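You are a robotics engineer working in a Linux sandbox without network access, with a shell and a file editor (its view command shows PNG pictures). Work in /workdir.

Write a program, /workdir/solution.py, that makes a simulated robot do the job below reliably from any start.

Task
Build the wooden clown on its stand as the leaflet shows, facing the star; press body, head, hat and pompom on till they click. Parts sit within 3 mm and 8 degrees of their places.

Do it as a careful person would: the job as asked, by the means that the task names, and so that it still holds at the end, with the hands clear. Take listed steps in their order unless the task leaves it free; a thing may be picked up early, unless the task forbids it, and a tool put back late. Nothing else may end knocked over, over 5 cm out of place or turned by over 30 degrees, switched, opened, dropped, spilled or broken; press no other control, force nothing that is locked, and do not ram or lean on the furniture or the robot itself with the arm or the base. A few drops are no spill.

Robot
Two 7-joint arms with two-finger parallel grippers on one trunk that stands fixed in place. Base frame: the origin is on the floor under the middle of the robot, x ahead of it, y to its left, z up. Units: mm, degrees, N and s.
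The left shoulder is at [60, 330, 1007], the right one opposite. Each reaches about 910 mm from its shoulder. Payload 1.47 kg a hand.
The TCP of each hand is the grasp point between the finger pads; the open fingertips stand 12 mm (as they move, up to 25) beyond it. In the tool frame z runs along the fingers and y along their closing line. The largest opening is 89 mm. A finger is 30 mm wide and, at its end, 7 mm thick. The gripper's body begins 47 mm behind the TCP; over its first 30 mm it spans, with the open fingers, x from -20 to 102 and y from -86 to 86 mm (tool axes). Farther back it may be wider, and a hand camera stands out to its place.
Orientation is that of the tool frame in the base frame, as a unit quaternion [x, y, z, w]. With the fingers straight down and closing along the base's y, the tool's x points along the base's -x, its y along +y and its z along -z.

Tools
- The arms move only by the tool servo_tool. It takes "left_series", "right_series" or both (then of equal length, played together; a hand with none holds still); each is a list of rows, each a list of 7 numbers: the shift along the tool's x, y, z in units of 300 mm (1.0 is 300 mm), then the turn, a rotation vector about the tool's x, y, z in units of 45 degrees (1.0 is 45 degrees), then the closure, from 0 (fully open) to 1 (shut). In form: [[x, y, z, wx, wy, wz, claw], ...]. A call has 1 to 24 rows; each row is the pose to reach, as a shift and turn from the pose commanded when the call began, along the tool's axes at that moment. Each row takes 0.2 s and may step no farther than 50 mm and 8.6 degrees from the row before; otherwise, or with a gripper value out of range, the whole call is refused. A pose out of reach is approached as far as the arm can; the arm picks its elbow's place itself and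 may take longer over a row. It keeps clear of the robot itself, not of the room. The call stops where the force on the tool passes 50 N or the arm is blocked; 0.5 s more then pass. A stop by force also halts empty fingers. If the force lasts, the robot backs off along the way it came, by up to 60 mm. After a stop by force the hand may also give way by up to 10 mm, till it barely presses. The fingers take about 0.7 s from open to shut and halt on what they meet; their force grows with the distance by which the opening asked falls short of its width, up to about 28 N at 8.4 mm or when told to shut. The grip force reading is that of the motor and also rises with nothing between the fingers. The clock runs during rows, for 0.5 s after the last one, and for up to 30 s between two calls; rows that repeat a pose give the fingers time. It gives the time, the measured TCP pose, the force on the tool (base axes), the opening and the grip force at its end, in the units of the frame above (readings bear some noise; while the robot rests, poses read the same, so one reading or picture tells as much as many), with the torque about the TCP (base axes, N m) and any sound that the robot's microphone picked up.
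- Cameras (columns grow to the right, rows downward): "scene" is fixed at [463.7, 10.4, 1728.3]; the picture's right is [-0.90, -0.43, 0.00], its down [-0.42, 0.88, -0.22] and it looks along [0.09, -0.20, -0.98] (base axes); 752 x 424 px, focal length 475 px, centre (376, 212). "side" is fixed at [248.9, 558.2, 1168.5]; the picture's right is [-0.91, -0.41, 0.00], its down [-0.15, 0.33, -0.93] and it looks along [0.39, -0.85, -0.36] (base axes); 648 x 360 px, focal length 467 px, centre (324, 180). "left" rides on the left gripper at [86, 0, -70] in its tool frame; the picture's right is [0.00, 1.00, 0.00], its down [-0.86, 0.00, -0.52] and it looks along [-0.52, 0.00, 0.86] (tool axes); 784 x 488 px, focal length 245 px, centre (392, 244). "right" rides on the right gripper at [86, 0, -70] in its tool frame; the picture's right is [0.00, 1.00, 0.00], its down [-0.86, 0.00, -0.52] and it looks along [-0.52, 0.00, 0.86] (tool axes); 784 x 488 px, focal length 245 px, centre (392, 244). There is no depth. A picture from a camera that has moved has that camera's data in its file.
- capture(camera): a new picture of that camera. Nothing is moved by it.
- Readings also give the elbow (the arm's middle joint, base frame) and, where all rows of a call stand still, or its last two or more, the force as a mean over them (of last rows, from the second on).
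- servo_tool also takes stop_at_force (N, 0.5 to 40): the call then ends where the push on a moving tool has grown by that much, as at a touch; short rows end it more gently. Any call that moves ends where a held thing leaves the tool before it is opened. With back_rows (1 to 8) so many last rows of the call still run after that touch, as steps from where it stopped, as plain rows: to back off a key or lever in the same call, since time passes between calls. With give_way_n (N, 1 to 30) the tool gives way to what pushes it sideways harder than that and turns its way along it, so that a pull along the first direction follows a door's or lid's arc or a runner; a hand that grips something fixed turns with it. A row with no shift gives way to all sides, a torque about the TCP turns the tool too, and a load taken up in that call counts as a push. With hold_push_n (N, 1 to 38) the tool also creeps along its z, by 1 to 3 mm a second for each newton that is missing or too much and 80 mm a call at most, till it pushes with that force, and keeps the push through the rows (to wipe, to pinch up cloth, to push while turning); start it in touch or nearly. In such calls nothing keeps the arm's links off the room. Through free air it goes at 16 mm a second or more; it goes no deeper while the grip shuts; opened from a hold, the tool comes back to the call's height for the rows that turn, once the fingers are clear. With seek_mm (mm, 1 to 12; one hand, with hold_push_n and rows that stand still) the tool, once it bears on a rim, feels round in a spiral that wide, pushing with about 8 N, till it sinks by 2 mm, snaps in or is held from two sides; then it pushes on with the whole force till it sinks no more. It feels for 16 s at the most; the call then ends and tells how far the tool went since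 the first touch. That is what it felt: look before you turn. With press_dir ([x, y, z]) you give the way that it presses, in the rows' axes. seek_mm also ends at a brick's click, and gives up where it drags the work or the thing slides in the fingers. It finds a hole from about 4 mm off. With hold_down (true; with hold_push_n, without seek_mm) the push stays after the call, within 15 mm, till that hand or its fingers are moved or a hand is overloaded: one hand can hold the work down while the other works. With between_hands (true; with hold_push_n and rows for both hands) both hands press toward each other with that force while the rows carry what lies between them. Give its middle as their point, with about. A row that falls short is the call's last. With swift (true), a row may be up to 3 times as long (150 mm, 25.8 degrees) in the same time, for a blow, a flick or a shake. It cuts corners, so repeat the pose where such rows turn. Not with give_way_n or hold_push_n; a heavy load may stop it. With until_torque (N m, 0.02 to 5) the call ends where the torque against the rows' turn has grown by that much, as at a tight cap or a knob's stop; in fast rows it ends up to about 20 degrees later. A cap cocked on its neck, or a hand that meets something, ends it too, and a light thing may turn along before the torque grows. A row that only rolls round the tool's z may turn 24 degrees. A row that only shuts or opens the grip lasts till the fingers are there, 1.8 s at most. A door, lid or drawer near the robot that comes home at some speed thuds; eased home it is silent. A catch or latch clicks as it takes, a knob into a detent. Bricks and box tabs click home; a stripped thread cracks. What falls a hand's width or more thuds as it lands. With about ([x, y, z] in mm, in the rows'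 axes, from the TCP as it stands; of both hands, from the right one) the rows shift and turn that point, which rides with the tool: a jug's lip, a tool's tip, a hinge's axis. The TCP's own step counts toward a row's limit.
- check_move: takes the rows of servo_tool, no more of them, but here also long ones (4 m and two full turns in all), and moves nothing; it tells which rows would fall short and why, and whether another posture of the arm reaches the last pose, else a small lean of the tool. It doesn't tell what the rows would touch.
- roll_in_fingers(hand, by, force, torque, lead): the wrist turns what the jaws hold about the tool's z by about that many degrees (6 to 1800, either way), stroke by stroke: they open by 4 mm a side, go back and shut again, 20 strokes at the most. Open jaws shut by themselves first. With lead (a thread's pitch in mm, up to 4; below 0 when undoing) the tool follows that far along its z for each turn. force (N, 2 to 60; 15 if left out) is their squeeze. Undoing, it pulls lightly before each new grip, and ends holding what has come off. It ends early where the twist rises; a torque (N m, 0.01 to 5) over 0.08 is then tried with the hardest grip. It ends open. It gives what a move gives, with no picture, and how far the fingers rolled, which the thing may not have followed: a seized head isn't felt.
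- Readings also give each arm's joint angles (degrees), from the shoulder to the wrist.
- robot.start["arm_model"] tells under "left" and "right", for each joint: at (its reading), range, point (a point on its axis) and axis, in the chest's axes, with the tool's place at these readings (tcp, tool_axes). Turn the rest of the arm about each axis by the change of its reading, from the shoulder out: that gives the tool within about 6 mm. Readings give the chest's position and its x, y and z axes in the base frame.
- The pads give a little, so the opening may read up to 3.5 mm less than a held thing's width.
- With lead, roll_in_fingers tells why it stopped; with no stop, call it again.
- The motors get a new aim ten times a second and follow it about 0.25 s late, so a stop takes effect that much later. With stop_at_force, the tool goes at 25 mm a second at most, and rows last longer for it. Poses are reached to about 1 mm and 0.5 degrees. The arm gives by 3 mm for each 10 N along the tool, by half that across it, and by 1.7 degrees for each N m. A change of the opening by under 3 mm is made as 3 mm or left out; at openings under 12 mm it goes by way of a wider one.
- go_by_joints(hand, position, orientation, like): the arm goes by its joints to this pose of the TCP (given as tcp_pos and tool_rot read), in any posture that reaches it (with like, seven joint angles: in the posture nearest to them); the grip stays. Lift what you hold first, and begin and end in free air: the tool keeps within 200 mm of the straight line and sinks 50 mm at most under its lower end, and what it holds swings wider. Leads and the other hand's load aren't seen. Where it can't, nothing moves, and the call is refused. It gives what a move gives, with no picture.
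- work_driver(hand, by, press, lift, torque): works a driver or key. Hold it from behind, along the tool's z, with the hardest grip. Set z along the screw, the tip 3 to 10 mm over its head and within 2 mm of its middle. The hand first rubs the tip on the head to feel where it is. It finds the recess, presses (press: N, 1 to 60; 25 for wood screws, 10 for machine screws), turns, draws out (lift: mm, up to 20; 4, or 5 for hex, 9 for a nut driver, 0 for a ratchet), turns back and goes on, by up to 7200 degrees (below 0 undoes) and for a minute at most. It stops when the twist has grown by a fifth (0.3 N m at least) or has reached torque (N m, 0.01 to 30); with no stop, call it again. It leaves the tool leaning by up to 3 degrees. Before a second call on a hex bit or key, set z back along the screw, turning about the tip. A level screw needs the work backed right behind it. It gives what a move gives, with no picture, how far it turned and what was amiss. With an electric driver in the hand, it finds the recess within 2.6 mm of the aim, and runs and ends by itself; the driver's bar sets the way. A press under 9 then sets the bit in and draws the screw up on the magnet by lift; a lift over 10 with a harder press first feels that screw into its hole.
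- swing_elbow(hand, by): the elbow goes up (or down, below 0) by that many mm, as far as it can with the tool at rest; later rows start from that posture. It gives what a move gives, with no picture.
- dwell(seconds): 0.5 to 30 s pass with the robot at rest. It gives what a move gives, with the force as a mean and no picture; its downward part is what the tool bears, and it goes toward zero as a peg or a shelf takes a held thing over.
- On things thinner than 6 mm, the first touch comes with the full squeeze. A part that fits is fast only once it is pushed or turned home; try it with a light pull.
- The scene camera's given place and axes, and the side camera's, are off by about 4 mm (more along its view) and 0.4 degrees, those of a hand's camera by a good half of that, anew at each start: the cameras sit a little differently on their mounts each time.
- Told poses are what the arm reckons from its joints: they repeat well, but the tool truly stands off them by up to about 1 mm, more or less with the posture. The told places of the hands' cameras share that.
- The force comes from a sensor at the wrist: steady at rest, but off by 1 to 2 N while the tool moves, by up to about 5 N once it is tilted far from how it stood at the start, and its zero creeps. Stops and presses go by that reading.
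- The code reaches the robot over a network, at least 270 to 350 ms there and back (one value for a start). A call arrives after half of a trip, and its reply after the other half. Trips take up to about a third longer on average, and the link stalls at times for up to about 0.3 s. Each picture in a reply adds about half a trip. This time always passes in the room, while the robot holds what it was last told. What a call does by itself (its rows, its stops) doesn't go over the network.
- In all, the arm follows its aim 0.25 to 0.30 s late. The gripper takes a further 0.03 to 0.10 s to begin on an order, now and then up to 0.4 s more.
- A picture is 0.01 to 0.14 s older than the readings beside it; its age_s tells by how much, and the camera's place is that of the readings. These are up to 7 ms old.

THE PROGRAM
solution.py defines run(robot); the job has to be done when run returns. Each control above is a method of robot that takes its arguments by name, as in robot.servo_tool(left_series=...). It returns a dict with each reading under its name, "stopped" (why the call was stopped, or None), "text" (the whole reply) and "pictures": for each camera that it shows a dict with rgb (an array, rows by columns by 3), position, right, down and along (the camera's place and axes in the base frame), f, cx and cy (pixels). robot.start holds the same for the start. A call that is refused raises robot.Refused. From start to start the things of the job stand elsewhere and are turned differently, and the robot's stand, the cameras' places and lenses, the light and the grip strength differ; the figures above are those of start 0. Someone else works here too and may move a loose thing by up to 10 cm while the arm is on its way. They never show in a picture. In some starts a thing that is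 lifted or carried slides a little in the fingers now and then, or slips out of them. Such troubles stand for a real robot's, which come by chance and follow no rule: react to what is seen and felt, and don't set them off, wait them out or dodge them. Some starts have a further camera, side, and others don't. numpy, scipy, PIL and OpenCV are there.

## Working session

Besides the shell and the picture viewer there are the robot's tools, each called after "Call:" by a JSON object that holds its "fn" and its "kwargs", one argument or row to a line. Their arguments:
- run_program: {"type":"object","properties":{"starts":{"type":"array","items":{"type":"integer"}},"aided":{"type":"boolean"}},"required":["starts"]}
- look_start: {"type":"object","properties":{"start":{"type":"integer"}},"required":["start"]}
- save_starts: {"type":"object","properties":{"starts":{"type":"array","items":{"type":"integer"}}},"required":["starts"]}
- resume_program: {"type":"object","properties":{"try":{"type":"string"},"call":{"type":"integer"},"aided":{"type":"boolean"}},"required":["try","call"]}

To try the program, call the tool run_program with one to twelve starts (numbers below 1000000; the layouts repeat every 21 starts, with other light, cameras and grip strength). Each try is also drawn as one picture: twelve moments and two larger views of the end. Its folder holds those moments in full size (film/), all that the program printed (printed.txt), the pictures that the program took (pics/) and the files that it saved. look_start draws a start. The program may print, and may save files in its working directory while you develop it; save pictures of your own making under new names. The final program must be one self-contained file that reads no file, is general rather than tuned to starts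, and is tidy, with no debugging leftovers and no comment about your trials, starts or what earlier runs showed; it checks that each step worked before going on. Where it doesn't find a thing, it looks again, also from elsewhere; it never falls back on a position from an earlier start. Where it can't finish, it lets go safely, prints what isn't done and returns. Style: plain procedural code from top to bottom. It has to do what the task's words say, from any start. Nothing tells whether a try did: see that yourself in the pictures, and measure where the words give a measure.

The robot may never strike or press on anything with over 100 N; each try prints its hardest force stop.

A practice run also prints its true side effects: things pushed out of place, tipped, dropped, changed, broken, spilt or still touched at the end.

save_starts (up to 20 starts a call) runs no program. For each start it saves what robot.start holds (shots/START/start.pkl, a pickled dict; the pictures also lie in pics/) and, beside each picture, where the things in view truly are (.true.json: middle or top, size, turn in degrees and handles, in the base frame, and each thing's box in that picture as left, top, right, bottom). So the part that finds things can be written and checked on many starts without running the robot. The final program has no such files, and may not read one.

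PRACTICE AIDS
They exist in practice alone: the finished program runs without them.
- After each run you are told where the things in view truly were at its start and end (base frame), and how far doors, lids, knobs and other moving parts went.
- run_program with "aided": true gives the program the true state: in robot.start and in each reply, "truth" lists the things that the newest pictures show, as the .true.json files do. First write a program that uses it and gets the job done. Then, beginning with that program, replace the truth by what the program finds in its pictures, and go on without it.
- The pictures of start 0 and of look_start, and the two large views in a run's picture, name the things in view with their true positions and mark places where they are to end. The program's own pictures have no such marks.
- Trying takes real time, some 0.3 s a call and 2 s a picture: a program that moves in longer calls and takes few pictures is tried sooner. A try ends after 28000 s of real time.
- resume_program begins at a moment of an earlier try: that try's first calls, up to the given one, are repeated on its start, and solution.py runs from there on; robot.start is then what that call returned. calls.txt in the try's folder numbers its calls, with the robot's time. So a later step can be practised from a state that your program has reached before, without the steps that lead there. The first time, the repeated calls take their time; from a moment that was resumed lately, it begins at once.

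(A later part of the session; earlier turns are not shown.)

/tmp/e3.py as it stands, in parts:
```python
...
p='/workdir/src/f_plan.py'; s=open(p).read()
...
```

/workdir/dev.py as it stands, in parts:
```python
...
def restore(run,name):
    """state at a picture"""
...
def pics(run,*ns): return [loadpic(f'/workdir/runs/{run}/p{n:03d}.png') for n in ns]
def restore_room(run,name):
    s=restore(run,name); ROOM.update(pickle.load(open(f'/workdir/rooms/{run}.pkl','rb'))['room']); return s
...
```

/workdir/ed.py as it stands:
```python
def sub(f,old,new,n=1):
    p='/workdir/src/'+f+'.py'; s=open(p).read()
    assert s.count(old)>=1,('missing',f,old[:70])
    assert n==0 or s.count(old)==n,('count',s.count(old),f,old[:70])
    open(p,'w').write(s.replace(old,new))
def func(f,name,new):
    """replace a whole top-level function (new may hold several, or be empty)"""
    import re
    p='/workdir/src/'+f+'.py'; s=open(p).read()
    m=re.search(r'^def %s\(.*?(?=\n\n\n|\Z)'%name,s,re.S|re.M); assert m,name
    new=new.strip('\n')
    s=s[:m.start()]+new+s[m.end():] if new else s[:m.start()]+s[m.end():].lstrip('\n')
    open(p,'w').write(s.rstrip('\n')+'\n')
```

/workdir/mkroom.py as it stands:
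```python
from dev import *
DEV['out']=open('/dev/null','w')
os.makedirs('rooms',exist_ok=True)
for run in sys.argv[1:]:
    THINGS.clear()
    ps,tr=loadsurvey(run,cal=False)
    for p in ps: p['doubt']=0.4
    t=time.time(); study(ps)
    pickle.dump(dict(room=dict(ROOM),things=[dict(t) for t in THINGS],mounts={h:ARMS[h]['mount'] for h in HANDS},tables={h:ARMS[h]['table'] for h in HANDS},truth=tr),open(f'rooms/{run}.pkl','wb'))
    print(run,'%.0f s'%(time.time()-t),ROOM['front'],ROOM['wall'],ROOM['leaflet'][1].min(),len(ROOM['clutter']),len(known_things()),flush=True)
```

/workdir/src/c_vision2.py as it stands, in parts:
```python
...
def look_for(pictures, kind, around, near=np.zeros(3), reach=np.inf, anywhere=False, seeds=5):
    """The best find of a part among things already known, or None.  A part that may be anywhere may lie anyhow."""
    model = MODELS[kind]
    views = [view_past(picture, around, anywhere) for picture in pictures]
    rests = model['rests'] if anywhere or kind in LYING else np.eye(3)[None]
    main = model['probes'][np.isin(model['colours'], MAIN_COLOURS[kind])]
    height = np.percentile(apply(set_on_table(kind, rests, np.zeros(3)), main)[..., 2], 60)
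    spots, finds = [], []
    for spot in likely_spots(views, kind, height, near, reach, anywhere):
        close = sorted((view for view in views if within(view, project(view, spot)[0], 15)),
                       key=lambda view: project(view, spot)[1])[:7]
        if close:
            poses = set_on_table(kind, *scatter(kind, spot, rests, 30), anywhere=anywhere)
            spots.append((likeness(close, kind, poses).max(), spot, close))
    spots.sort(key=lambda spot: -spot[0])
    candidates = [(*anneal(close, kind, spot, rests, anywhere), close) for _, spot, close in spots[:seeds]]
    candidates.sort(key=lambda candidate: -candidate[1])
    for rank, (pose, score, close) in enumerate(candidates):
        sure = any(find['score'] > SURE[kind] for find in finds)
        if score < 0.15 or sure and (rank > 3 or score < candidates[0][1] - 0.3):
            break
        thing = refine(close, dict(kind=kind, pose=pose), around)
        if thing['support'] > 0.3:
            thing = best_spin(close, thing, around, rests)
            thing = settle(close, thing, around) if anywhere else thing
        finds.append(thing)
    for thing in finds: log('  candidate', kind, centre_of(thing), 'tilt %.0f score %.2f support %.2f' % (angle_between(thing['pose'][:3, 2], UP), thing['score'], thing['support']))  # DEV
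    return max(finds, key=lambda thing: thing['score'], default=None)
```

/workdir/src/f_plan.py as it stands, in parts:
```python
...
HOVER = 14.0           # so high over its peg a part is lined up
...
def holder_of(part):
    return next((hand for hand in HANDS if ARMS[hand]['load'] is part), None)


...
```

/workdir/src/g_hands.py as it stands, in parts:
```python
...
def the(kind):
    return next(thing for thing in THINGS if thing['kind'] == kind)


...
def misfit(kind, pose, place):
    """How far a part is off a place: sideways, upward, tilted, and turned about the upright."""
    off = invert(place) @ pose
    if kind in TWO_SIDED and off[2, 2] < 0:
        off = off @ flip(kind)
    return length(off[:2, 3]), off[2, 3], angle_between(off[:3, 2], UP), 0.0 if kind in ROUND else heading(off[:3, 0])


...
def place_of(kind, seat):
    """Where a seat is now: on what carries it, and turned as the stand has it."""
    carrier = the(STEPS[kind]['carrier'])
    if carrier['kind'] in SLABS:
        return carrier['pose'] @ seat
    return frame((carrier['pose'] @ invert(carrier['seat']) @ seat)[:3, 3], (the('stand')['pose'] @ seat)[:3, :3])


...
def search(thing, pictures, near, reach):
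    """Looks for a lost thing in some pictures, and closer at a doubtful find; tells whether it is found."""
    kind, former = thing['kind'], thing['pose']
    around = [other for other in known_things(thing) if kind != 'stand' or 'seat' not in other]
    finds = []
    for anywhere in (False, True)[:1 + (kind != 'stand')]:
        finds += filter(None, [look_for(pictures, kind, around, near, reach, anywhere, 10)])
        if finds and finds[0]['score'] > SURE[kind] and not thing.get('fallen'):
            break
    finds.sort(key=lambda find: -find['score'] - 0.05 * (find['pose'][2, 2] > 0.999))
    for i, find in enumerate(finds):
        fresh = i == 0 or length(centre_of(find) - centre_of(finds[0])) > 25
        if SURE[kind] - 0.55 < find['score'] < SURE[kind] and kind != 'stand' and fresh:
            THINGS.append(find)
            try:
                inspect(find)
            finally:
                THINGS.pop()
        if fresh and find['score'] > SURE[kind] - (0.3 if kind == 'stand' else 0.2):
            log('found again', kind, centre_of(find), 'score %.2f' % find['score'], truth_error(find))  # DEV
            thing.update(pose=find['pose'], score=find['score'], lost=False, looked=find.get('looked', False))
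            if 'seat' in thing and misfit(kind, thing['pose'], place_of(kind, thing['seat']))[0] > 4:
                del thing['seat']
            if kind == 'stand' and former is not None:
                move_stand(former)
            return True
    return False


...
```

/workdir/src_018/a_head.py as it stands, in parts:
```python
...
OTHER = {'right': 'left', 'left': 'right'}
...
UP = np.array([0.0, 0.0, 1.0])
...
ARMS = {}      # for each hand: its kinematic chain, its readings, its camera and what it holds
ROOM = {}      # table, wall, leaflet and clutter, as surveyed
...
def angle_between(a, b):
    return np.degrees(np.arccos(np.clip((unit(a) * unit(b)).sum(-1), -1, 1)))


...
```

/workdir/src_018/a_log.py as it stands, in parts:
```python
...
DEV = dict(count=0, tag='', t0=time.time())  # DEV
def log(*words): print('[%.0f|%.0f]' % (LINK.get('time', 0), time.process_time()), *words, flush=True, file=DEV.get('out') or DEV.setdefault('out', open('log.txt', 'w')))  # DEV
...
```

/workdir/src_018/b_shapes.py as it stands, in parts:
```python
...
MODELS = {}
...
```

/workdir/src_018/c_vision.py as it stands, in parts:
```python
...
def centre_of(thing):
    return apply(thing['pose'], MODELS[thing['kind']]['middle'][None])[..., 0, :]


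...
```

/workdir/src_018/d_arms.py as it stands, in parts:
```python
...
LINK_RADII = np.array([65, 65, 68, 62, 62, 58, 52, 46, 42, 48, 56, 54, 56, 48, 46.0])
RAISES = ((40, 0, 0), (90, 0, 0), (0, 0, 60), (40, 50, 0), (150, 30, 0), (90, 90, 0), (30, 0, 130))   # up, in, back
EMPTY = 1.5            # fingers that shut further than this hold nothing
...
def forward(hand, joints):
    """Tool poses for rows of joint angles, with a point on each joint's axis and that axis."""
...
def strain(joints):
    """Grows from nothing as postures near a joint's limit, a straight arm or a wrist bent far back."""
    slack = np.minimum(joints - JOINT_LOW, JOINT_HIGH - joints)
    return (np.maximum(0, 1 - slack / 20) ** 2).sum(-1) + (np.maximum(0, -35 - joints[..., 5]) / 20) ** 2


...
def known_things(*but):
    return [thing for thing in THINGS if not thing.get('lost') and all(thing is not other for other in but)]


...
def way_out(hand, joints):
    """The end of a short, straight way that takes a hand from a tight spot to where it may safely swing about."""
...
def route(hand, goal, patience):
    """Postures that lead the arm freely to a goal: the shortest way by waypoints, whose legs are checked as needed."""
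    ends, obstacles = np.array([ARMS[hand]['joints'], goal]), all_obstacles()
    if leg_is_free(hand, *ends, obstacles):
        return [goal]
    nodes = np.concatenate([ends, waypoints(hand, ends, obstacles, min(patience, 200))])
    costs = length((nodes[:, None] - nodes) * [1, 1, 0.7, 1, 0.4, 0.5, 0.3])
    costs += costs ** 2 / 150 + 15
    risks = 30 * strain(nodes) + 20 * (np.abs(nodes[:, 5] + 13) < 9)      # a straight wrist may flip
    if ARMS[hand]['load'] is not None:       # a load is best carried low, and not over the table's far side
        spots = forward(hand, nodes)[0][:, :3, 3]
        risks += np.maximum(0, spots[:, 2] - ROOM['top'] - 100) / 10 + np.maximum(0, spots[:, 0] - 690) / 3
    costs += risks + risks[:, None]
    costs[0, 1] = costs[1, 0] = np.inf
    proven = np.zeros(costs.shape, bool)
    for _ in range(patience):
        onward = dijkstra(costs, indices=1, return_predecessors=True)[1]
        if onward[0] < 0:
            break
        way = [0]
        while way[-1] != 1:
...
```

View /tmp/a.png

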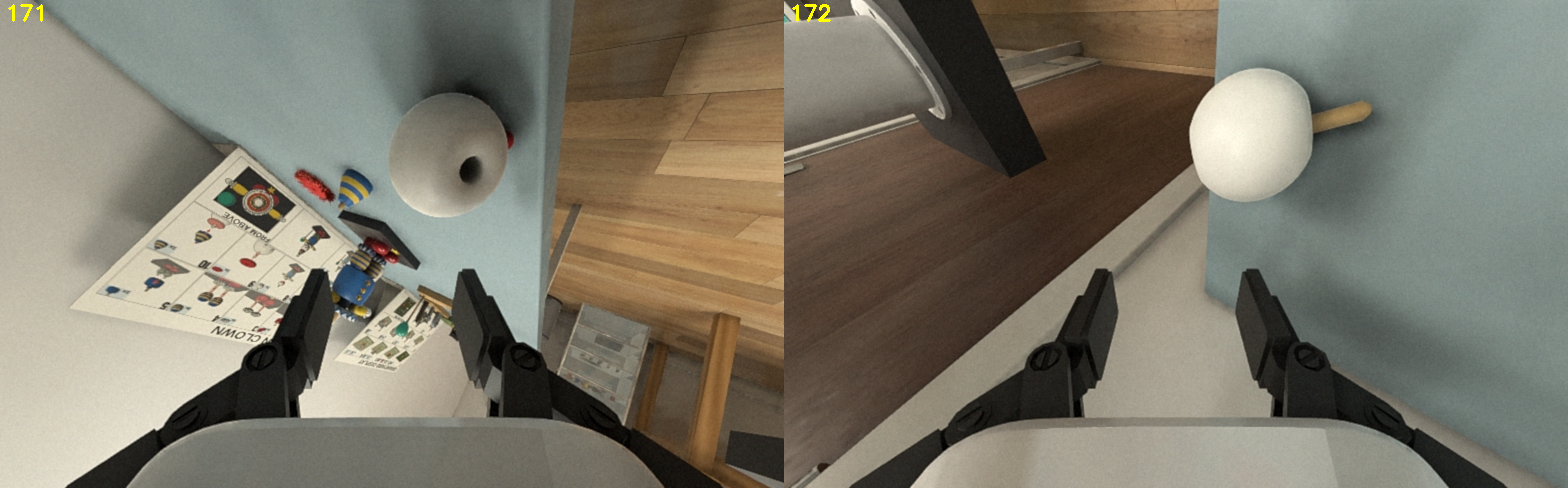

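```bash
cd /workdir && cat src/b_shapes.py src/b_shapes2.py src/b_shapes3.py | sed -n 1,200p
```

```text
# ---------------------------------------------------------------- shapes

TABLE, WHITE, DARK, RED, BLUE, YELLOW, WOOD, GREEN = range(8)
HOLE = ()
MODELS = {}
RACK_HOLES = (82, 10, -75)       # along the rack; the balloon comes in the first
CORES = dict(frill=[(12.9, 0), (12.9, 8)], ruff=[(26.5, 0), (26.5, 8)], hair=[(22, 0), (22, 8)],
             pompom=[(4.8, 0), (8.5, 5.3), (8.4, 8), (6.7, 13), (2.5, 15.8)])     # what is firm in the pleated and the fuzzy parts
SPINS = dict(arm=(WOOD, frame(8 * UP, turn('Y', 90))),      # nearly round parts: the colour of the marks that show
             head=(RED, frame()))                           # how they are turned, and a frame with z along their axis


def solid(colours, corners, weight=1.0, rough=0.25):
    """A convex piece of a model.  Its outline, true to about rough mm, counts in a fit with some weight."""
    corners = np.asarray(corners, float)
    hull = ConvexHull(corners)
    middle = (corners.min(0) + corners.max(0)) / 2
    return dict(colours=colours, corners=corners, weight=weight, rough=rough, faces=corners[hull.simplices],
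                normals=hull.equations[:, :3], planes=np.unique(hull.equations.round(5), axis=0),
                middle=middle, radius=length(corners - middle).max())


def lathe(colours, rings, at=(0, 0, 0), axis='z', weight=1.0, rough=0.25, depth=1.0, boxy=2.0):
    """A turned piece from (radius, height) rings; depth and boxy flatten and square its section."""
    count = 32 if colours and WOOD not in colours else 16
    angles = np.arange(count) * 2 * np.pi / count
    section = np.stack([np.cos(angles), np.sin(angles)], 1)
    section = np.sign(section) * np.abs(section) ** (2 / boxy) * [1, depth]
    corners = np.concatenate([np.c_[section * r, np.full(count, z)] for r, z in rings])
    order = {'z': [0, 1, 2], 'x': [2, 0, 1], 'y': [1, 2, 0]}[axis]
    return solid(colours, corners[:, order] + at, weight, rough)


def ball(colours, radius, at, stretch=1.0, **looks):
    angles = np.radians(np.linspace(-80, 80, 7))
    return lathe(colours, [(radius * np.cos(a), stretch * radius * np.sin(a)) for a in angles], at, **looks)


def peg(radius, low, high, at=(0, 0, 0)):
    """A wooden pin with a chamfered end at high."""
    chamfer = np.sign(high - low)
    return lathe((WOOD,), [(radius, low), (radius, high - chamfer), (radius - 1, high)], at, weight=2.0)


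def hole(radius, at, weight=2.0):
    return lathe(HOLE, [(radius, -0.15), (radius, 0.15)], at, weight=weight)


def cheek(azimuth):
    disc = lathe((RED,), [(3, -22.4), (2.6, -23.3)], (0, 0, 15.2), 'y')['corners']
    return solid((RED,), disc @ turn('Z', azimuth), 0.0, 0.7)


def block(colours, low, high, weight=1.0):
    """A piece between two rectangles, each given as (x0, x1, y0, y1, z)."""
    return solid(colours, [(x, y, s[4]) for s in (low, high) for x in s[:2] for y in s[2:4]], weight)


def bands(rings, cuts):
    """Blue and yellow stripes that meet at some of the rings."""
    return [lathe(((BLUE,), (YELLOW,))[i % 2], rings[low:high + 1], weight=0.7)
            for i, (low, high) in enumerate(zip(cuts, cuts[1:]))]
def part_pieces():
    """Every part has its origin where it is seated, z up and its front towards -y."""
    return dict(
        stand=[block((DARK,), (-55.7, 55.7, -41.7, 41.7, 0), (-55.7, 55.7, -41.7, 41.7, 13.8), 0.5),
               peg(3, 13.8, 73.1, (-15, 0, 0)), peg(3, 13.8, 73.1, (15, 0, 0)),
               lathe((YELLOW,), [(5.5, 13.8), (5.5, 14.1)], (0, -32.7, 0), rough=1.2),
               hole(2.7, (41.9, 28.1, 13.8), 0.5)],
        rack=[block((WOOD,), (-95, 95, -21.8, 21.8, 0), (-95, 95, -21.8, 21.8, 16))]
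        + [hole(3.1, (x, 0, 16)) for x in RACK_HOLES[1:]],
        shoe=[lathe((RED,), [(9.8, 0), (10.3, 3), (10.4, 9), (9.2, 12.3)]),
              lathe((RED,), [(9.2, 0), (11.1, 2.4), (11.7, 5.1), (11.1, 7.8), (9.1, 10.3), (6.2, 12.1), (2.5, 13.1)],
                    (0, -18.8, 0)),
              lathe((RED,), [(3, -2.9), (6.4, -1.8), (9.2, 0)], (0, -18.8, 0), rough=0.5),
              block((RED,), (-9.3, 9.3, -19, 0, 0.9), (-9.3, 9.3, -19, 0, 8.1)),
              hole(3.5, (0, 0, 12.3)), hole(3.5, (0, 0, 0))],
        frill=[lathe((WHITE, BLUE), [(4, 0), (13.2, 1.3), (13.2, 6.7), (4, 8)], rough=1.0),
               hole(3.2, (0, 0, 8), 4.0), hole(3.2, (0, 0, 0), 4.0)],
        bead=bands([(8.9, 0), (11.1, 3.2), (12.3, 6.8), (12.8, 10.1), (12.8, 13.7), (12.3, 17),
                    (11.1, 20.6), (8.9, 23.8)], range(8)) + [hole(3.6, (0, 0, z)) for z in (0, 23.8)],
        body=[lathe((BLUE,), [(23.4, 0), (27.7, 3), (29.1, 10), (29.3, 18), (28.5, 29), (25.8, 39), (24.6, 39.9)],
                    depth=0.64, boxy=2.6),
              lathe((BLUE,), [(8.4, 39.9), (8.4, 52.8)]), peg(4, 52.8, 74.9)]
        + [ball((YELLOW,), 3.6, (0, y, z), rough=0.7) for y, z in ((-19.5, 11), (-19, 22), (-17.5, 33))]
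        + [hole(3.4, (x, 0, 0)) for x in (-15, 15)] + [hole(3.1, (x, 0, 39.9)) for x in (-19, 19)],
        arm=[ball((YELLOW,), 7.8, (0, 0, 8)),
             lathe((YELLOW,), [(5.3, 5), (6.4, 12), (7.2, 20), (5.9, 30.1)], (0, 0, 8), 'x'),
             lathe((WHITE,), [(6.7, 30.1), (6.7, 32.8)], (0, 0, 8), 'x', rough=0.45),
             ball((WHITE,), 5.4, (39, 0, 8), 1.3, axis='x'), ball((WHITE,), 2.1, (37.1, 0, 14.5)),
             peg(3, 1, -9.1)],
        ruff=[lathe((WHITE, BLUE), [(4, 0), (26.5, 1.2), (26.5, 6.8), (4, 8)], rough=1.0),
              hole(4.3, (0, 0, 8), 4.0), hole(4.3, (0, 0, 0), 4.0)],
        head=[lathe((WHITE,), [(12.3, 0), (16.1, 3), (19.9, 7.5), (22.4, 13), (23.3, 18), (23.3, 22), (22.5, 26),
                               (20.5, 31), (16.9, 36), (11.8, 39.9)]),
              ball((RED,), 4.4, (0, -24.4, 16.8), weight=2.0), peg(2.9, 39.9, 58.7), hole(4.5, (0, 0, 0)),
              cheek(-49.6), cheek(49.6)],
        hair=[lathe((RED,), [(23.1, 0), (26.3, 2), (26.7, 5), (26.1, 7.5), (4, 7.9)], rough=1.2),
              hole(3.4, (0, 0, 8), 5.0), hole(3.4, (0, 0, 0), 5.0)],
        hat=bands([(14.5, 0), (14.6, 3), (14.5, 7.6), (12.2, 12.4), (10.2, 16.7), (7.8, 21.4), (5.6, 25.9)],
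                  (0, 2, 3, 4, 5, 6)) + [peg(2.5, 25.9, 32.3), hole(3.1, (0, 0, 0))],
        pompom=[lathe((WHITE, DARK), [(4.9, 0), (6.9, 2), (7.9, 4)], rough=0.3), hole(2.5, (0, 0, 0)),
                lathe((WHITE, DARK), [(7.9, 4), (9.2, 7.5), (8.5, 12), (6.2, 15), (2, 17.2)], rough=0.6)],
        balloon=[lathe((GREEN,), [(3, 81.5), (7.4, 86), (11.5, 93), (13.4, 100), (12.4, 107), (8.6, 112.5), (3, 115)]),
                 peg(2.4, 81.5, 0)])
def surface(pieces, spacing):
    """Points over the outside of some pieces, with their normals and the index of their piece."""
    rng = np.random.default_rng(0)
    found = []
    for index, piece in enumerate(pieces):
        faces = piece['faces']
        areas = length(np.cross(faces[:, 1] - faces[:, 0], faces[:, 2] - faces[:, 0])) / 2
        count = int(np.ceil(areas.sum() / spacing ** 2))
        face = np.searchsorted(np.cumsum(areas), (np.arange(count) + 0.5) / count * areas.sum())
        points = (rng.dirichlet([1, 1, 1], count)[:, :, None] * faces[face]).sum(1)
        normals = piece['normals'][face]
        outside = distance_to(pieces[:index] + pieces[index + 1:], points + 0.1 * normals) > 0
        found.append((points[outside], normals[outside], np.full(outside.sum(), index)))
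    return [np.concatenate(column) for column in zip(*found)]


def distance_to(pieces, points):
    """How far points (... x 3) are from the nearest piece, at least; below zero inside."""
    nearest = np.full(points.shape[:-1], np.inf, np.float32)
    flat = points.reshape(-1, 3).T.astype(np.float32)
    for piece in pieces:
        planes = piece['planes'].astype(np.float32)
        nearest = np.minimum(nearest, (planes[:, :3] @ flat + planes[:, 3:]).max(0).reshape(nearest.shape))
    return nearest


def thin_out(points, spacing):
    """The indices of one point in each cell of a grid."""
    cells = np.floor(points / spacing).astype(np.int64) @ [1, 1 << 20, 1 << 40]
    return np.unique(cells, return_index=True)[1]


def resting_turns(hull, centre):
    """Orientations in which a body with this hull and centre of mass comes to rest on a table."""
    rng = np.random.default_rng(0)
    downs = unit(rng.normal(size=(200, 3)))
    for spread in np.geomspace(0.1, 0.005, 30):
        tries = unit(downs[:, None] + spread * rng.normal(size=(1, 12, 3)) * (np.arange(12) > 0)[:, None])
        downs = tries[np.arange(len(downs)), (tries @ (hull - centre).T).max(2).argmin(1)]
    return swing_between(downs, -UP)


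def build_models():
    for kind, pieces in part_pieces().items():
        points, normals, owner = surface(pieces, 0.8)
        core = [piece for piece in pieces if piece['colours'] and piece['rough'] < 0.5]
        core += [lathe((WHITE,), CORES[kind])] if kind in CORES else []
        corners, skin = np.concatenate([piece['corners'] for piece in core]), surface(core, 0.8)[0]
        middle, hull = skin.mean(0), corners[ConvexHull(corners).vertices]
        probes, weights = [], []
        for index, piece in enumerate(pieces):
            own = np.random.default_rng(0).permutation(np.flatnonzero(owner == index))
            if len(own):
                chosen = own[thin_out(points[own] / (len(own) ** 0.33 * 0.8) + 0.5 * normals[own], 1)]
                probes += list(chosen)
                weights += [len(own) ** 0.6 / len(chosen)] * len(chosen)
        MODELS[kind] = dict(pieces=pieces, middle=middle, radius=length(corners - middle).max(), hull=hull,
                            core=core, points=skin[thin_out(skin, 2.2)], rests=resting_turns(hull, middle),
                            probes=points[probes], normals=normals[probes], weights=np.array(weights) / sum(weights),
                            colours=np.array([(*pieces[i]['colours'], DARK)[0] for i in owner[probes]]))
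        if kind in SPINS:
            marks = np.flatnonzero([SPINS[kind][0] in pieces[i]['colours'] for i in owner])
            marks = np.random.default_rng(0).permutation(marks)[:60]
            MODELS[kind].update(marks=points[marks], facings=normals[marks])
        MODELS[kind]['box'] = (corners.min(0) + corners.max(0)) / 2  # DEV


def fingertip(opening):
    """How far the fingertips stand beyond the TCP; they swing forward as they shut."""
    return np.sqrt(55 ** 2 - (np.asarray(opening) / 2 - 9) ** 2) - 30.04


def hand_pieces(opening):
    """The gripper in the tool frame: the pads first, then the rest of the fingers, body and camera."""
    opening = round(float(opening) * 2) / 2
    if ('hand', opening) not in MODELS:
        y, z = opening / 2, fingertip(opening)
        finger = [((-15.2, 15.2, y, y + 6.8, z), (-15.5, 15.5, y, y + 7.2, z - 38)),
                  ((-10, 10, y + 6, y + 13.5, z - 11), (-11, 11, y + 2, y + 17, z - 40)),
                  ((-13, 13, y + 1, y + 18, z - 38), (-13, 13, y + 6, y + 34, z - 62)),
                  ((-8, 8, y + 18, y + 42, z - 56), (-8, 8, 30, y + 36, -100)),
                  ((-13, 13, y + 4, y + 18, z - 48), (-13, 13, 12, 28, -76))]
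        pieces = [solid((DARK,), block(HOLE, *ends)['corners'] * [1, side, 1]) for ends in finger for side in (1, -1)]
        MODELS['hand', opening] = pieces + [
            block((WHITE,), (-19, 19, -42, 42, -47), (-38, 38, -52, 52, -110)),
            block((WHITE,), (-38, 38, -52, 52, -110), (-42, 42, -42, 42, -160)),
            block((DARK,), (-55, -25, -16, 16, -78), (-55, -25, -16, 16, -125)),
            block((DARK,), (72, 104, -16, 16, -62), (76, 116, -16, 16, -100)),
            block((DARK,), (76, 100, -7, 7, -88), (30, 52, -7, 7, -140))]
    return MODELS['hand', opening]
```

```bash
cd /workdir && cat > t1.py <<'EOF'
from dev import *
s=restore('018_start31','p172')
ps=pics('018_start31',171,172)
part=the('head'); around=known_things(part)
print([t for t in s['truth'] if 'head' in t['name']])
r=MODELS['head']['rests']; print(len(r), np.histogram(angle_between(r[:,:,2],UP),bins=np.arange(0,181,10))[0])
for k in range(6):
    t=time.time(); f=look_for(ps,'head',around,centre_of(part),25,anywhere=True); print('->',f['score'],angle_between(f['pose'][:3,2],UP),time.time()-t)
EOF
./py t1.py 2>&1 | grep -v spin
```

```text
[{'name': 'clown head', 'centre': [531.0, -317.0, 756.0], 'size': [46.0, 52.0, 60.0], 'yaw': 96.0, 'tilt': 116, 'foot_top_z': [713.0, 800.0]}]
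200 [ 17   0   0   1  15   0   2   2   1   3   0  34 125   0   0   0   0   0]
[0|2]   candidate head [ 525.64 -319.93  762.48] tilt 116 score 1.41 support 0.89
-> 1.4148194796093128 115.78189030636936 0.46134257316589355
[0|2]   candidate head [ 524.04 -319.3   763.81] tilt 51 score 0.99 support 0.47
-> 0.987420258871337 50.60464299640383 0.38336825370788574
[0|3]   candidate head [ 525.64 -319.93  762.48] tilt 116 score 1.42 support 0.89
-> 1.4153053538644857 115.78297438431078 0.5775597095489502
[0|3]   candidate head [ 523.49 -319.99  764.02] tilt 41 score 1.03 support 0.49
-> 1.0256882676247856 40.91481538905964 0.5672845840454102
[0|4]   candidate head [ 525.64 -319.93  762.48] tilt 116 score 1.42 support 0.89
-> 1.4207733961673494 115.78435469738945 0.4135324954986572
[0|4]   candidate head [ 525.64 -319.93  762.49] tilt 116 score 1.42 support 0.89
-> 1.4166716829589616 115.78204489488272 0.4021878242492676
```

```bash
cd /workdir && cat > e1.py <<'EOF'
from ed import *
sub('c_vision2', "for _, spot, close in spots[:seeds]]", "for _, spot, close in (spots * seeds)[:seeds]]")
EOF
./py e1.py; cat drops.py; for r in 016 017 018; do ./py drops.py $r; done 2>&1 | cut -c1-200
```

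```text
import sys,glob,pickle,re,numpy as np
K={'shoe':'clown shoe','frill':'ankle frill','bead':'striped leg bead','body':'clown body','arm':'clown arm','ruff':'neck ruff','head':'clown head','hair':'yarn hair ring','hat':'clown hat','pompom':'pompom','balloon':'wooden balloon'}
for run in sys.argv[1:]:
  for r in sorted(glob.glob(f'runs/{run}*')):
    try: L=open(r+'/log.txt').read().split('\n')
    except OSError: continue
    for i,l in enumerate(L):
        m=re.search(r'SETBACK the (\w+) (slipped out of|is not seen in) the (\w+)',l)
        if not m: continue
        moves=[x for x in L[max(0,i-40):i] if re.search(r'\] (hop|glide) '+m[3],x)]
        mv=next((x for x in moves[::-1] if 'left the tool' in x),moves[-1] if moves else '')
        tag=next(x for x in L[i::-1] if '==' in x).split('==')[1].split('tilt')
        f=next((x for x in L[i:] if re.search('found again '+m[1]+'|SEAT '+m[1],x)),'')
        print(r[5:],l.split('|')[0][1:],m[2][:7],tag[0],re.sub(r' +',' ',' '.join(tag[1:]))[:16],'|',re.sub(r' +',' ',re.search(r'(hop|glide) \w+ (\[.*?\])',mv)[0]) if mv else '','LEFT'*('left the tool' in mv),'->',re.sub(r' +',' ',f.split('] ',1)[-1])[:42])
016_start10 691 is not   arm pick left   12 width 24.0 | glide left [613.8 -1.9 814.5]  -> found again arm [600.1 -13.9 746. ] score 
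016_start11 571 is not   body pick left   19 width 64.0 | glide left [ 649.5 -139.8 822.4]  -> found again body [ 645.1 -179.7 758.7] sco
016_start11 802 slipped  balloon mount right   45 width 26.7 | hop right [666.6 2.7 941.9]  -> found again balloon [726.8 126.6 823.7] sc
016_start12 1110 slipped  head pick left   49 width 46.4 | glide left [ 555.6 -285.4 809.5] LEFT -> found again head [ 510.2 -271.4 761.3] sco
016_start13 742 slipped  arm pass left   23 width 13.6 | glide left [ 607.3 -120.3 866.4]  -> found again arm [ 775.1 -193.3 747.6] scor
016_start13 1684 slipped  balloon mount right   46 width 4.9 | glide right [696.5 117.7 882.7] LEFT -> found again balloon [727.6 114.1 823.9] sc
016_start3 967 slipped  arm mount right   18 width 13.6 | hop right [691.3 -44. 926. ] LEFT -> found again arm [ 639.1 -141.9 747.8] scor
016_start3 1894 slipped  balloon mount right   60 width 4.9 | hop right [ 700.5 -334.3 960.5] LEFT -> found again balloon [ 737.8 -420.4 751. ] 
017_start10 900 slipped  arm mount right   32 width 13.6 | glide right [694.4 -62.6 881.4]  -> SEAT arm side 2.7 height 1.2 tilt 1.8 spin
017_start10 1690 is not   hair mount right   30 width 44.0 | glide right [ 559.9 -187.8 844.1]  -> found again hair [ 559.5 -188.1 761.8] sco
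017_start10 1964 slipped  pompom mount right   45 width 17.0 | glide right [ 691.5 -135.4 986. ]  -> SEAT pompom side 1.3 height 1.1 tilt 0.1 s
017_start10 2400 slipped  pompom mount right   105 width 17.0 | glide right [ 681.1 -112.6 940.3]  -> SEAT pompom side 4.1 height 0.4 tilt 0.2 s
017_start17 300 slipped  shoe mount right   0 width 23.0 | glide right [678.1 -30.1 809.5] LEFT -> SEAT shoe side 1.1 height -0.9 tilt 0.1 sp
017_start17 948 slipped  bead mount right   15 width 25.6 | hop right [701.6 -70. 873.6] LEFT -> found again bead [572.4 199.1 751.8] score
017_start18 191 slipped  shoe pick left   18 width 22.0 | glide left [788.4 158.6 782.6] LEFT -> found again shoe [790.4 139.5 745.7] score
018_start28 867 slipped  arm pass left   38 width 13.6 | hop right [ 619.6 -146.5 930.3] LEFT -> found again arm [ 754.1 -149.8 747. ] scor
018_start31 1345 is not   head mount right   0 width 46.4 | glide right [573.7 -85.3 836.5]  -> found again head [ 523.2 -123.7 761.4] sco
018_start37 218 slipped  shoe mount right   0 width 23.0 | hop right [675.2 -22.7 922.4] LEFT -> SEAT shoe side 0.0 height -0.1 tilt 0.1 sp
```

```bash
cd /workdir && ./lg 018_start37 2 195 222 | grep -v -E "candidate|rival" | cut -c1-200
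```

```text
[195|48] glide right [ 545.7 -211.8 810.7] err [-1.1 -0.5 -0.4] F [ 0.2 0. -0.4] w 61.5 
[195|48] picture p019 right arm set down
[195|48] still there? arm support 0.85 of 126 moved [-0.9 -0.4 -0. ] [-0.4 0.2 -2.1] <err [ 0.5 -1.2 -0.5] tilt 136/137 yaw 0>
[195|49] plan shoe right total 3.6 first 1.6 grips 768 27
[195|49] == shoe pick right tilt 0 width 23.0
[199|49] glide right [ 546.1 -211.7 810.9] err [ 0.4 0.1 -0.1] F [ 0.2 0. -0.3] w 44.7 
[202|49] hop right [ 729.9 -110.3 811.7] q [18. 61. -0. 50. -0. 70. 85.] dq [ 0. -0. -1. 0. 1. -0. -1.] None
[203|49] picture p020 right shoe pick
[203|49] still there? shoe support 0.94 of 97 moved [-0.3 0.2 -0. ] [-0. -0. 1.] <err [-0.2 0.2 -0.4] tilt 0/0 yaw 1>
[205|49] glide right [ 729.4 -109.9 799.5] err [-0.1 0.2 -0.2] F [ 0.1 0.1 -0.4] w 44.7 
[207|49] glide right [ 729.7 -109.6 767.2] err [0.2 0.5 0.5] F [0.1 0.3 0.1] w 44.7 
[209|49] glide right [ 729.6 -110.1 766.4] err [-0.1 -0.5 -0.8] F [ 0.1 0.2 -0.1] w 22.9 
[209|49] gripped shoe opening 22.9 of 23.0
[211|49] glide right [ 729.7 -110.2 801.8] err [ 0.1 -0.1 0.4] F [ 0. 0. -0.1] w 22.9 
[211|50] picture p021 right shoe pick
[211|50] hold shoe 1 support 0.93 of 118 score 1.54 shift [ 0.1 -0. -0.1] turn [-0.2 -1.7 0.3] <err [0.3 0.9 0.2] tilt 2/0 yaw -0> 
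[211|50] == shoe mount right tilt 0 width 23.0
[211|50] route right by [0, np.int32(7), np.int32(1)] of 136 tries 3
[215|50] hop right [675.2 -22.7 922.4] q [26. 51. 0. 49. 0. 80. 31.] dq [-1. 0. 2. -0. -2. 0. 1.] stopped (right hand): the held thing left the tool; the commanded pose is now the measured one
[218|50] HEARD thud
[218|50] SETBACK the shoe slipped out of the right hand
[221|50] hop right [680. -70.4 825.6] q [ 46. 39. -20. 101. -77. 28. -35.] dq [-1. -0. 1. -0. -0. 1. -0.] None
[222|50] watch right no. 0 cost 3.5 range 105 slope 64 azimuth -13
[222|50] picture p022 right shoe mount
[222|51] route right by [0, np.int32(41), np.int32(3), np.int32(1)] of 48 tries 14
```

```bash
cd /workdir && cat > e1.py <<'EOF'
from ed import *
sub('d_arms', "RAISES = ((40, 0, 0), (90, 0, 0), (0, 0, 60), (40, 50, 0), (150, 30, 0), (90, 90, 0), (30, 0, 130))   # up, in, back",
 "RAISES = ((18, 0, 0), (40, 0, 0), (65, 0, 0), (95, 0, 0), (0, 0, 60), (40, 50, 0), (150, 30, 0), (90, 90, 0),\n          (30, 0, 130))       # ways of rising from a pose: up, towards the shoulder, and back along the fingers")
sub('d_arms', """    if ARMS[hand]['load'] is not None:       # a load is best carried low, and not over the table's far side
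        spots = forward(hand, nodes)[0][:, :3, 3]
        risks += np.maximum(0, spots[:, 2] - ROOM['top'] - 100) / 10 + np.maximum(0, spots[:, 0] - 690) / 3
""", """    if ARMS[hand]['load'] is not None:       # a load is best carried low, and away from the table's edges
        spots = forward(hand, nodes)[0][:, :3, 3]
        risks += np.maximum(0, spots[:, 2] - ROOM['top'] - 80) / 3 + np.maximum(0, np.abs(spots[:, 0] - 640) - 60) / 3
""")
sub('g_hands', """    finally:
        if not holder_of(part) and misfit(kind, part['pose'], place_of(kind, seat))[0] < 8:    # let go, or slipped out
""", """    finally:
        side, height = misfit(kind, part['pose'], place_of(kind, seat))[:2]
        if not holder_of(part) and side < 8 and height < entry + HOVER + 5:       # let go, or slipped out over its peg
""")
EOF
./py e1.py; cat > t1.py <<'EOF'
# heights of loaded routes: replay from states at which a mount begins
from dev import *
import re
DEV['out']=open('/dev/null','w')
out=[]
for run in sys.argv[1:]:
    L=open(f'runs/{run}/log.txt').read().split('\n')
    for i,l in enumerate(L):
        m=re.search(r'== (\w+) mount (\w+)',l)
        if not m: continue
        name=next(re.search(r'picture (p\d+)',x)[1] for x in L[i::-1] if '] picture' in x)
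        hops=[]
        for x in L[i+1:]:
            if '] picture' in x or 'SETBACK' in x: break
            h=re.search(r'hop '+m[2]+r' \[(.*?)\] q \[(.*?)\]',x)
            if h: hops.append((np.array(h[1].split(),float),np.array(h[2].split(),float)))
        if not hops: continue
        restore_room(run,name); hand=m[2]
        if ARMS[hand]['load'] is None: continue
        ARMS[OTHER[hand]]['joints']=ARMS[OTHER[hand]]['parked']; ARMS[OTHER[hand]]['pose']=forward(OTHER[hand],ARMS[OTHER[hand]]['parked'])[0][0]
        ARMS[hand]['joints']=way_out(hand,ARMS[hand]['joints'])
        t=time.time()
        try: way=route(hand,hops[-1][1],400)
        except NoWay: print(run,m[1],'noway'); continue
        def top(way):
            q=np.concatenate([np.linspace(a,b,10) for a,b in zip([ARMS[hand]['joints']]+list(way),way)]); p=forward(hand,q)[0][:,:3,3]; return p[:,2].max(),p[:,0].min(),len(way)
        a,b=top([h[1] for h in hops]),top(way); out.append((a,b))
        print(run,m[1],'goal z %.0f'%hops[-1][0][2],'was %.0f %.0f %d'%a,'now %.0f %.0f %d'%b,'%.1f s'%(time.time()-t),flush=True)
print(np.mean(out,0))
EOF
./py mkroom.py 018_start37 018_start35 018_start31 018_start28 018_start39 && ./py t1.py 018_start37 018_start28 018_start39
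```

```text
018_start37 29 s 490.0 -488.0 852.0 4298 17
018_start35 34 s 490.0 -488.0 854.0 4805 17
018_start31 39 s 490.0 -488.0 854.0 4497 17
018_start28 31 s 490.0 -538.0 854.0 5408 17
018_start39 33 s 490.0 -486.0 856.0 4351 17
018_start37 shoe goal z 922 was 920 678 1 now 920 678 1 0.0 s
018_start37 shoe goal z 863 was 863 673 3 now 861 673 2 0.3 s
018_start28 shoe goal z 867 was 929 601 2 now 871 601 3 0.5 s
018_start28 shoe goal z 869 was 872 514 3 now 872 514 2 0.3 s
018_start28 frill goal z 874 was 871 631 3 now 871 581 2 0.4 s
018_start28 frill goal z 870 was 907 606 2 now 870 612 2 0.2 s
018_start28 bead goal z 874 was 873 592 3 now 873 592 2 0.2 s
018_start28 bead goal z 866 was 907 640 2 now 884 645 2 0.3 s
018_start28 body goal z 883 was 941 639 4 now 888 639 2 0.3 s
018_start28 arm goal z 923 was 934 535 3 now 937 535 4 1.2 s
018_start28 arm goal z 917 was 923 656 1 now 923 656 1 0.0 s
018_start28 arm goal z 870 was 870 440 2 now 870 572 2 0.4 s
018_start28 arm goal z 904 was 910 556 3 now 910 523 1 0.0 s
018_start28 ruff goal z 928 was 925 523 2 now 943 523 3 0.8 s
018_start28 head goal z 921 was 933 520 4 now 953 545 3 1.4 s
018_start28 hair goal z 977 was 983 539 2 now 998 539 2 0.6 s
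018_start28 hat goal z 980 was 979 634 3 now 979 634 2 0.8 s
018_start28 pompom goal z 995 was 998 631 2 now 998 631 2 0.4 s
018_start28 balloon goal z 862 was 996 476 4 now 999 550 3 3.2 s
018_start28 balloon goal z 864 was 867 512 2 now 857 531 2 0.3 s
018_start39 shoe goal z 862 was 883 578 4 now 876 591 2 0.5 s
018_start39 shoe goal z 862 was 864 656 3 now 864 656 2 0.3 s
018_start39 frill goal z 874 was 881 656 2 now 870 675 2 0.3 s
018_start39 frill goal z 871 was 874 527 3 now 881 519 2 0.3 s
018_start39 bead goal z 866 was 866 647 2 now 869 660 2 0.3 s
018_start39 bead goal z 873 was 877 568 2 now 877 580 2 0.3 s
018_start39 body goal z 873 was 909 589 2 now 909 589 2 0.3 s
018_start39 arm goal z 896 was 905 617 3 now 905 617 1 0.0 s
018_start39 arm goal z 894 was 947 587 2 now 895 572 2 0.4 s
018_start39 arm goal z 893 was 889 676 1 now 889 676 1 0.0 s
018_start39 arm goal z 895 was 924 563 2 now 924 552 2 0.2 s
018_start39 arm goal z 894 was 896 678 1 now 896 678 1 0.0 s
018_start39 arm goal z 911 was 911 662 1 now 911 662 1 0.0 s
018_start39 ruff goal z 929 was 933 567 2 now 933 567 2 0.7 s
018_start39 head goal z 942 was 1021 589 3 now 1032 589 2 1.1 s
018_start39 hair goal z 975 was 1010 657 3 now 1016 657 3 1.0 s
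018_start39 hat goal z 981 was 984 612 2 now 977 612 2 0.8 s
018_start39 pompom goal z 992 was 994 540 2 now 994 540 2 0.6 s
018_start39 balloon goal z 836 was 989 473 4 now 1085 594 3 5.3 s
[[922.01 590.67   2.44]
 [920.01 598.95   2.03]]
```

```bash
cd /workdir && cat > e1.py <<'EOF'
from ed import *
sub('d_arms', """    risks = 30 * strain(nodes) + 20 * (np.abs(nodes[:, 5] + 13) < 9)      # a straight wrist may flip
    if ARMS[hand]['load'] is not None:       # a load is best carried low, and away from the table's edges
        spots = forward(hand, nodes)[0][:, :3, 3]
        risks += np.maximum(0, spots[:, 2] - ROOM['top'] - 80) / 3 + np.maximum(0, np.abs(spots[:, 0] - 640) - 60) / 3
""", """    if ARMS[hand]['load'] is not None:       # a load is best carried low, and away from the table's edges
        halfway = forward(hand, (nodes[:, None] + nodes).reshape(-1, 7) / 2)[0].reshape(*costs.shape, 4, 4)
        ahead, height = halfway[..., 0, 3], halfway[..., 2, 3] - ROOM['top']
        danger = np.maximum(0, height - 80) / 100 + np.maximum(0, np.abs(ahead - 640) - 60) / 100
        costs *= 1 + danger + np.maximum(danger.diagonal(), danger.diagonal()[:, None])
    risks = 30 * strain(nodes) + 20 * (np.abs(nodes[:, 5] + 13) < 9)      # a straight wrist may flip
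""")
EOF
./py e1.py; ./py t1.py 018_start37 018_start28 018_start39
```

```text
018_start37 shoe goal z 922 was 920 678 1 now 920 678 1 0.0 s
018_start37 shoe goal z 863 was 863 673 3 now 861 673 2 0.4 s
018_start28 shoe goal z 867 was 929 601 2 now 871 601 3 0.5 s
018_start28 shoe goal z 869 was 872 514 3 now 883 514 2 0.3 s
018_start28 frill goal z 874 was 871 631 3 now 871 581 2 0.4 s
018_start28 frill goal z 870 was 907 606 2 now 870 612 2 0.3 s
018_start28 bead goal z 874 was 873 592 3 now 873 592 2 0.4 s
018_start28 bead goal z 866 was 907 640 2 now 884 645 2 0.4 s
018_start28 body goal z 883 was 941 639 4 now 888 639 2 0.4 s
018_start28 arm goal z 923 was 934 535 3 now 941 533 3 1.3 s
018_start28 arm goal z 917 was 923 656 1 now 923 656 1 0.0 s
018_start28 arm goal z 870 was 870 440 2 now 870 572 2 0.3 s
018_start28 arm goal z 904 was 910 556 3 now 910 523 1 0.0 s
018_start28 ruff goal z 928 was 925 523 2 now 943 523 4 0.7 s
018_start28 head goal z 921 was 933 520 4 now 1021 540 3 1.5 s
018_start28 hair goal z 977 was 983 539 2 now 998 539 2 0.4 s
018_start28 hat goal z 980 was 979 634 3 now 1019 634 3 0.7 s
018_start28 pompom goal z 995 was 998 631 2 now 998 631 2 0.3 s
018_start28 balloon goal z 862 was 996 476 4 now 999 550 3 2.4 s
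018_start28 balloon goal z 864 was 867 512 2 now 857 531 2 0.3 s
018_start39 shoe goal z 862 was 883 578 4 now 876 591 2 0.5 s
018_start39 shoe goal z 862 was 864 656 3 now 864 656 2 0.3 s
018_start39 frill goal z 874 was 881 656 2 now 870 675 2 0.4 s
018_start39 frill goal z 871 was 874 527 3 now 881 519 2 0.5 s
018_start39 bead goal z 866 was 866 647 2 now 884 660 2 0.3 s
018_start39 bead goal z 873 was 877 568 2 now 877 580 2 0.3 s
018_start39 body goal z 873 was 909 589 2 now 909 589 2 0.4 s
018_start39 arm goal z 896 was 905 617 3 now 905 617 1 0.0 s
018_start39 arm goal z 894 was 947 587 2 now 895 576 2 0.6 s
018_start39 arm goal z 893 was 889 676 1 now 889 676 1 0.0 s
018_start39 arm goal z 895 was 924 563 2 now 924 563 2 0.3 s
018_start39 arm goal z 894 was 896 678 1 now 896 678 1 0.0 s
018_start39 arm goal z 911 was 911 662 1 now 911 662 1 0.0 s
018_start39 ruff goal z 929 was 933 567 2 now 933 567 2 0.9 s
018_start39 head goal z 942 was 1021 589 3 now 995 579 3 1.3 s
018_start39 hair goal z 975 was 1010 657 3 now 995 657 3 0.7 s
018_start39 hat goal z 981 was 984 612 2 now 995 612 3 0.7 s
018_start39 pompom goal z 992 was 994 540 2 now 1012 540 3 0.5 s
018_start39 balloon goal z 836 was 989 473 4 now 1007 679 3 6.0 s
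[[922.01 590.67   2.44]
 [920.99 601.09   2.13]]
```

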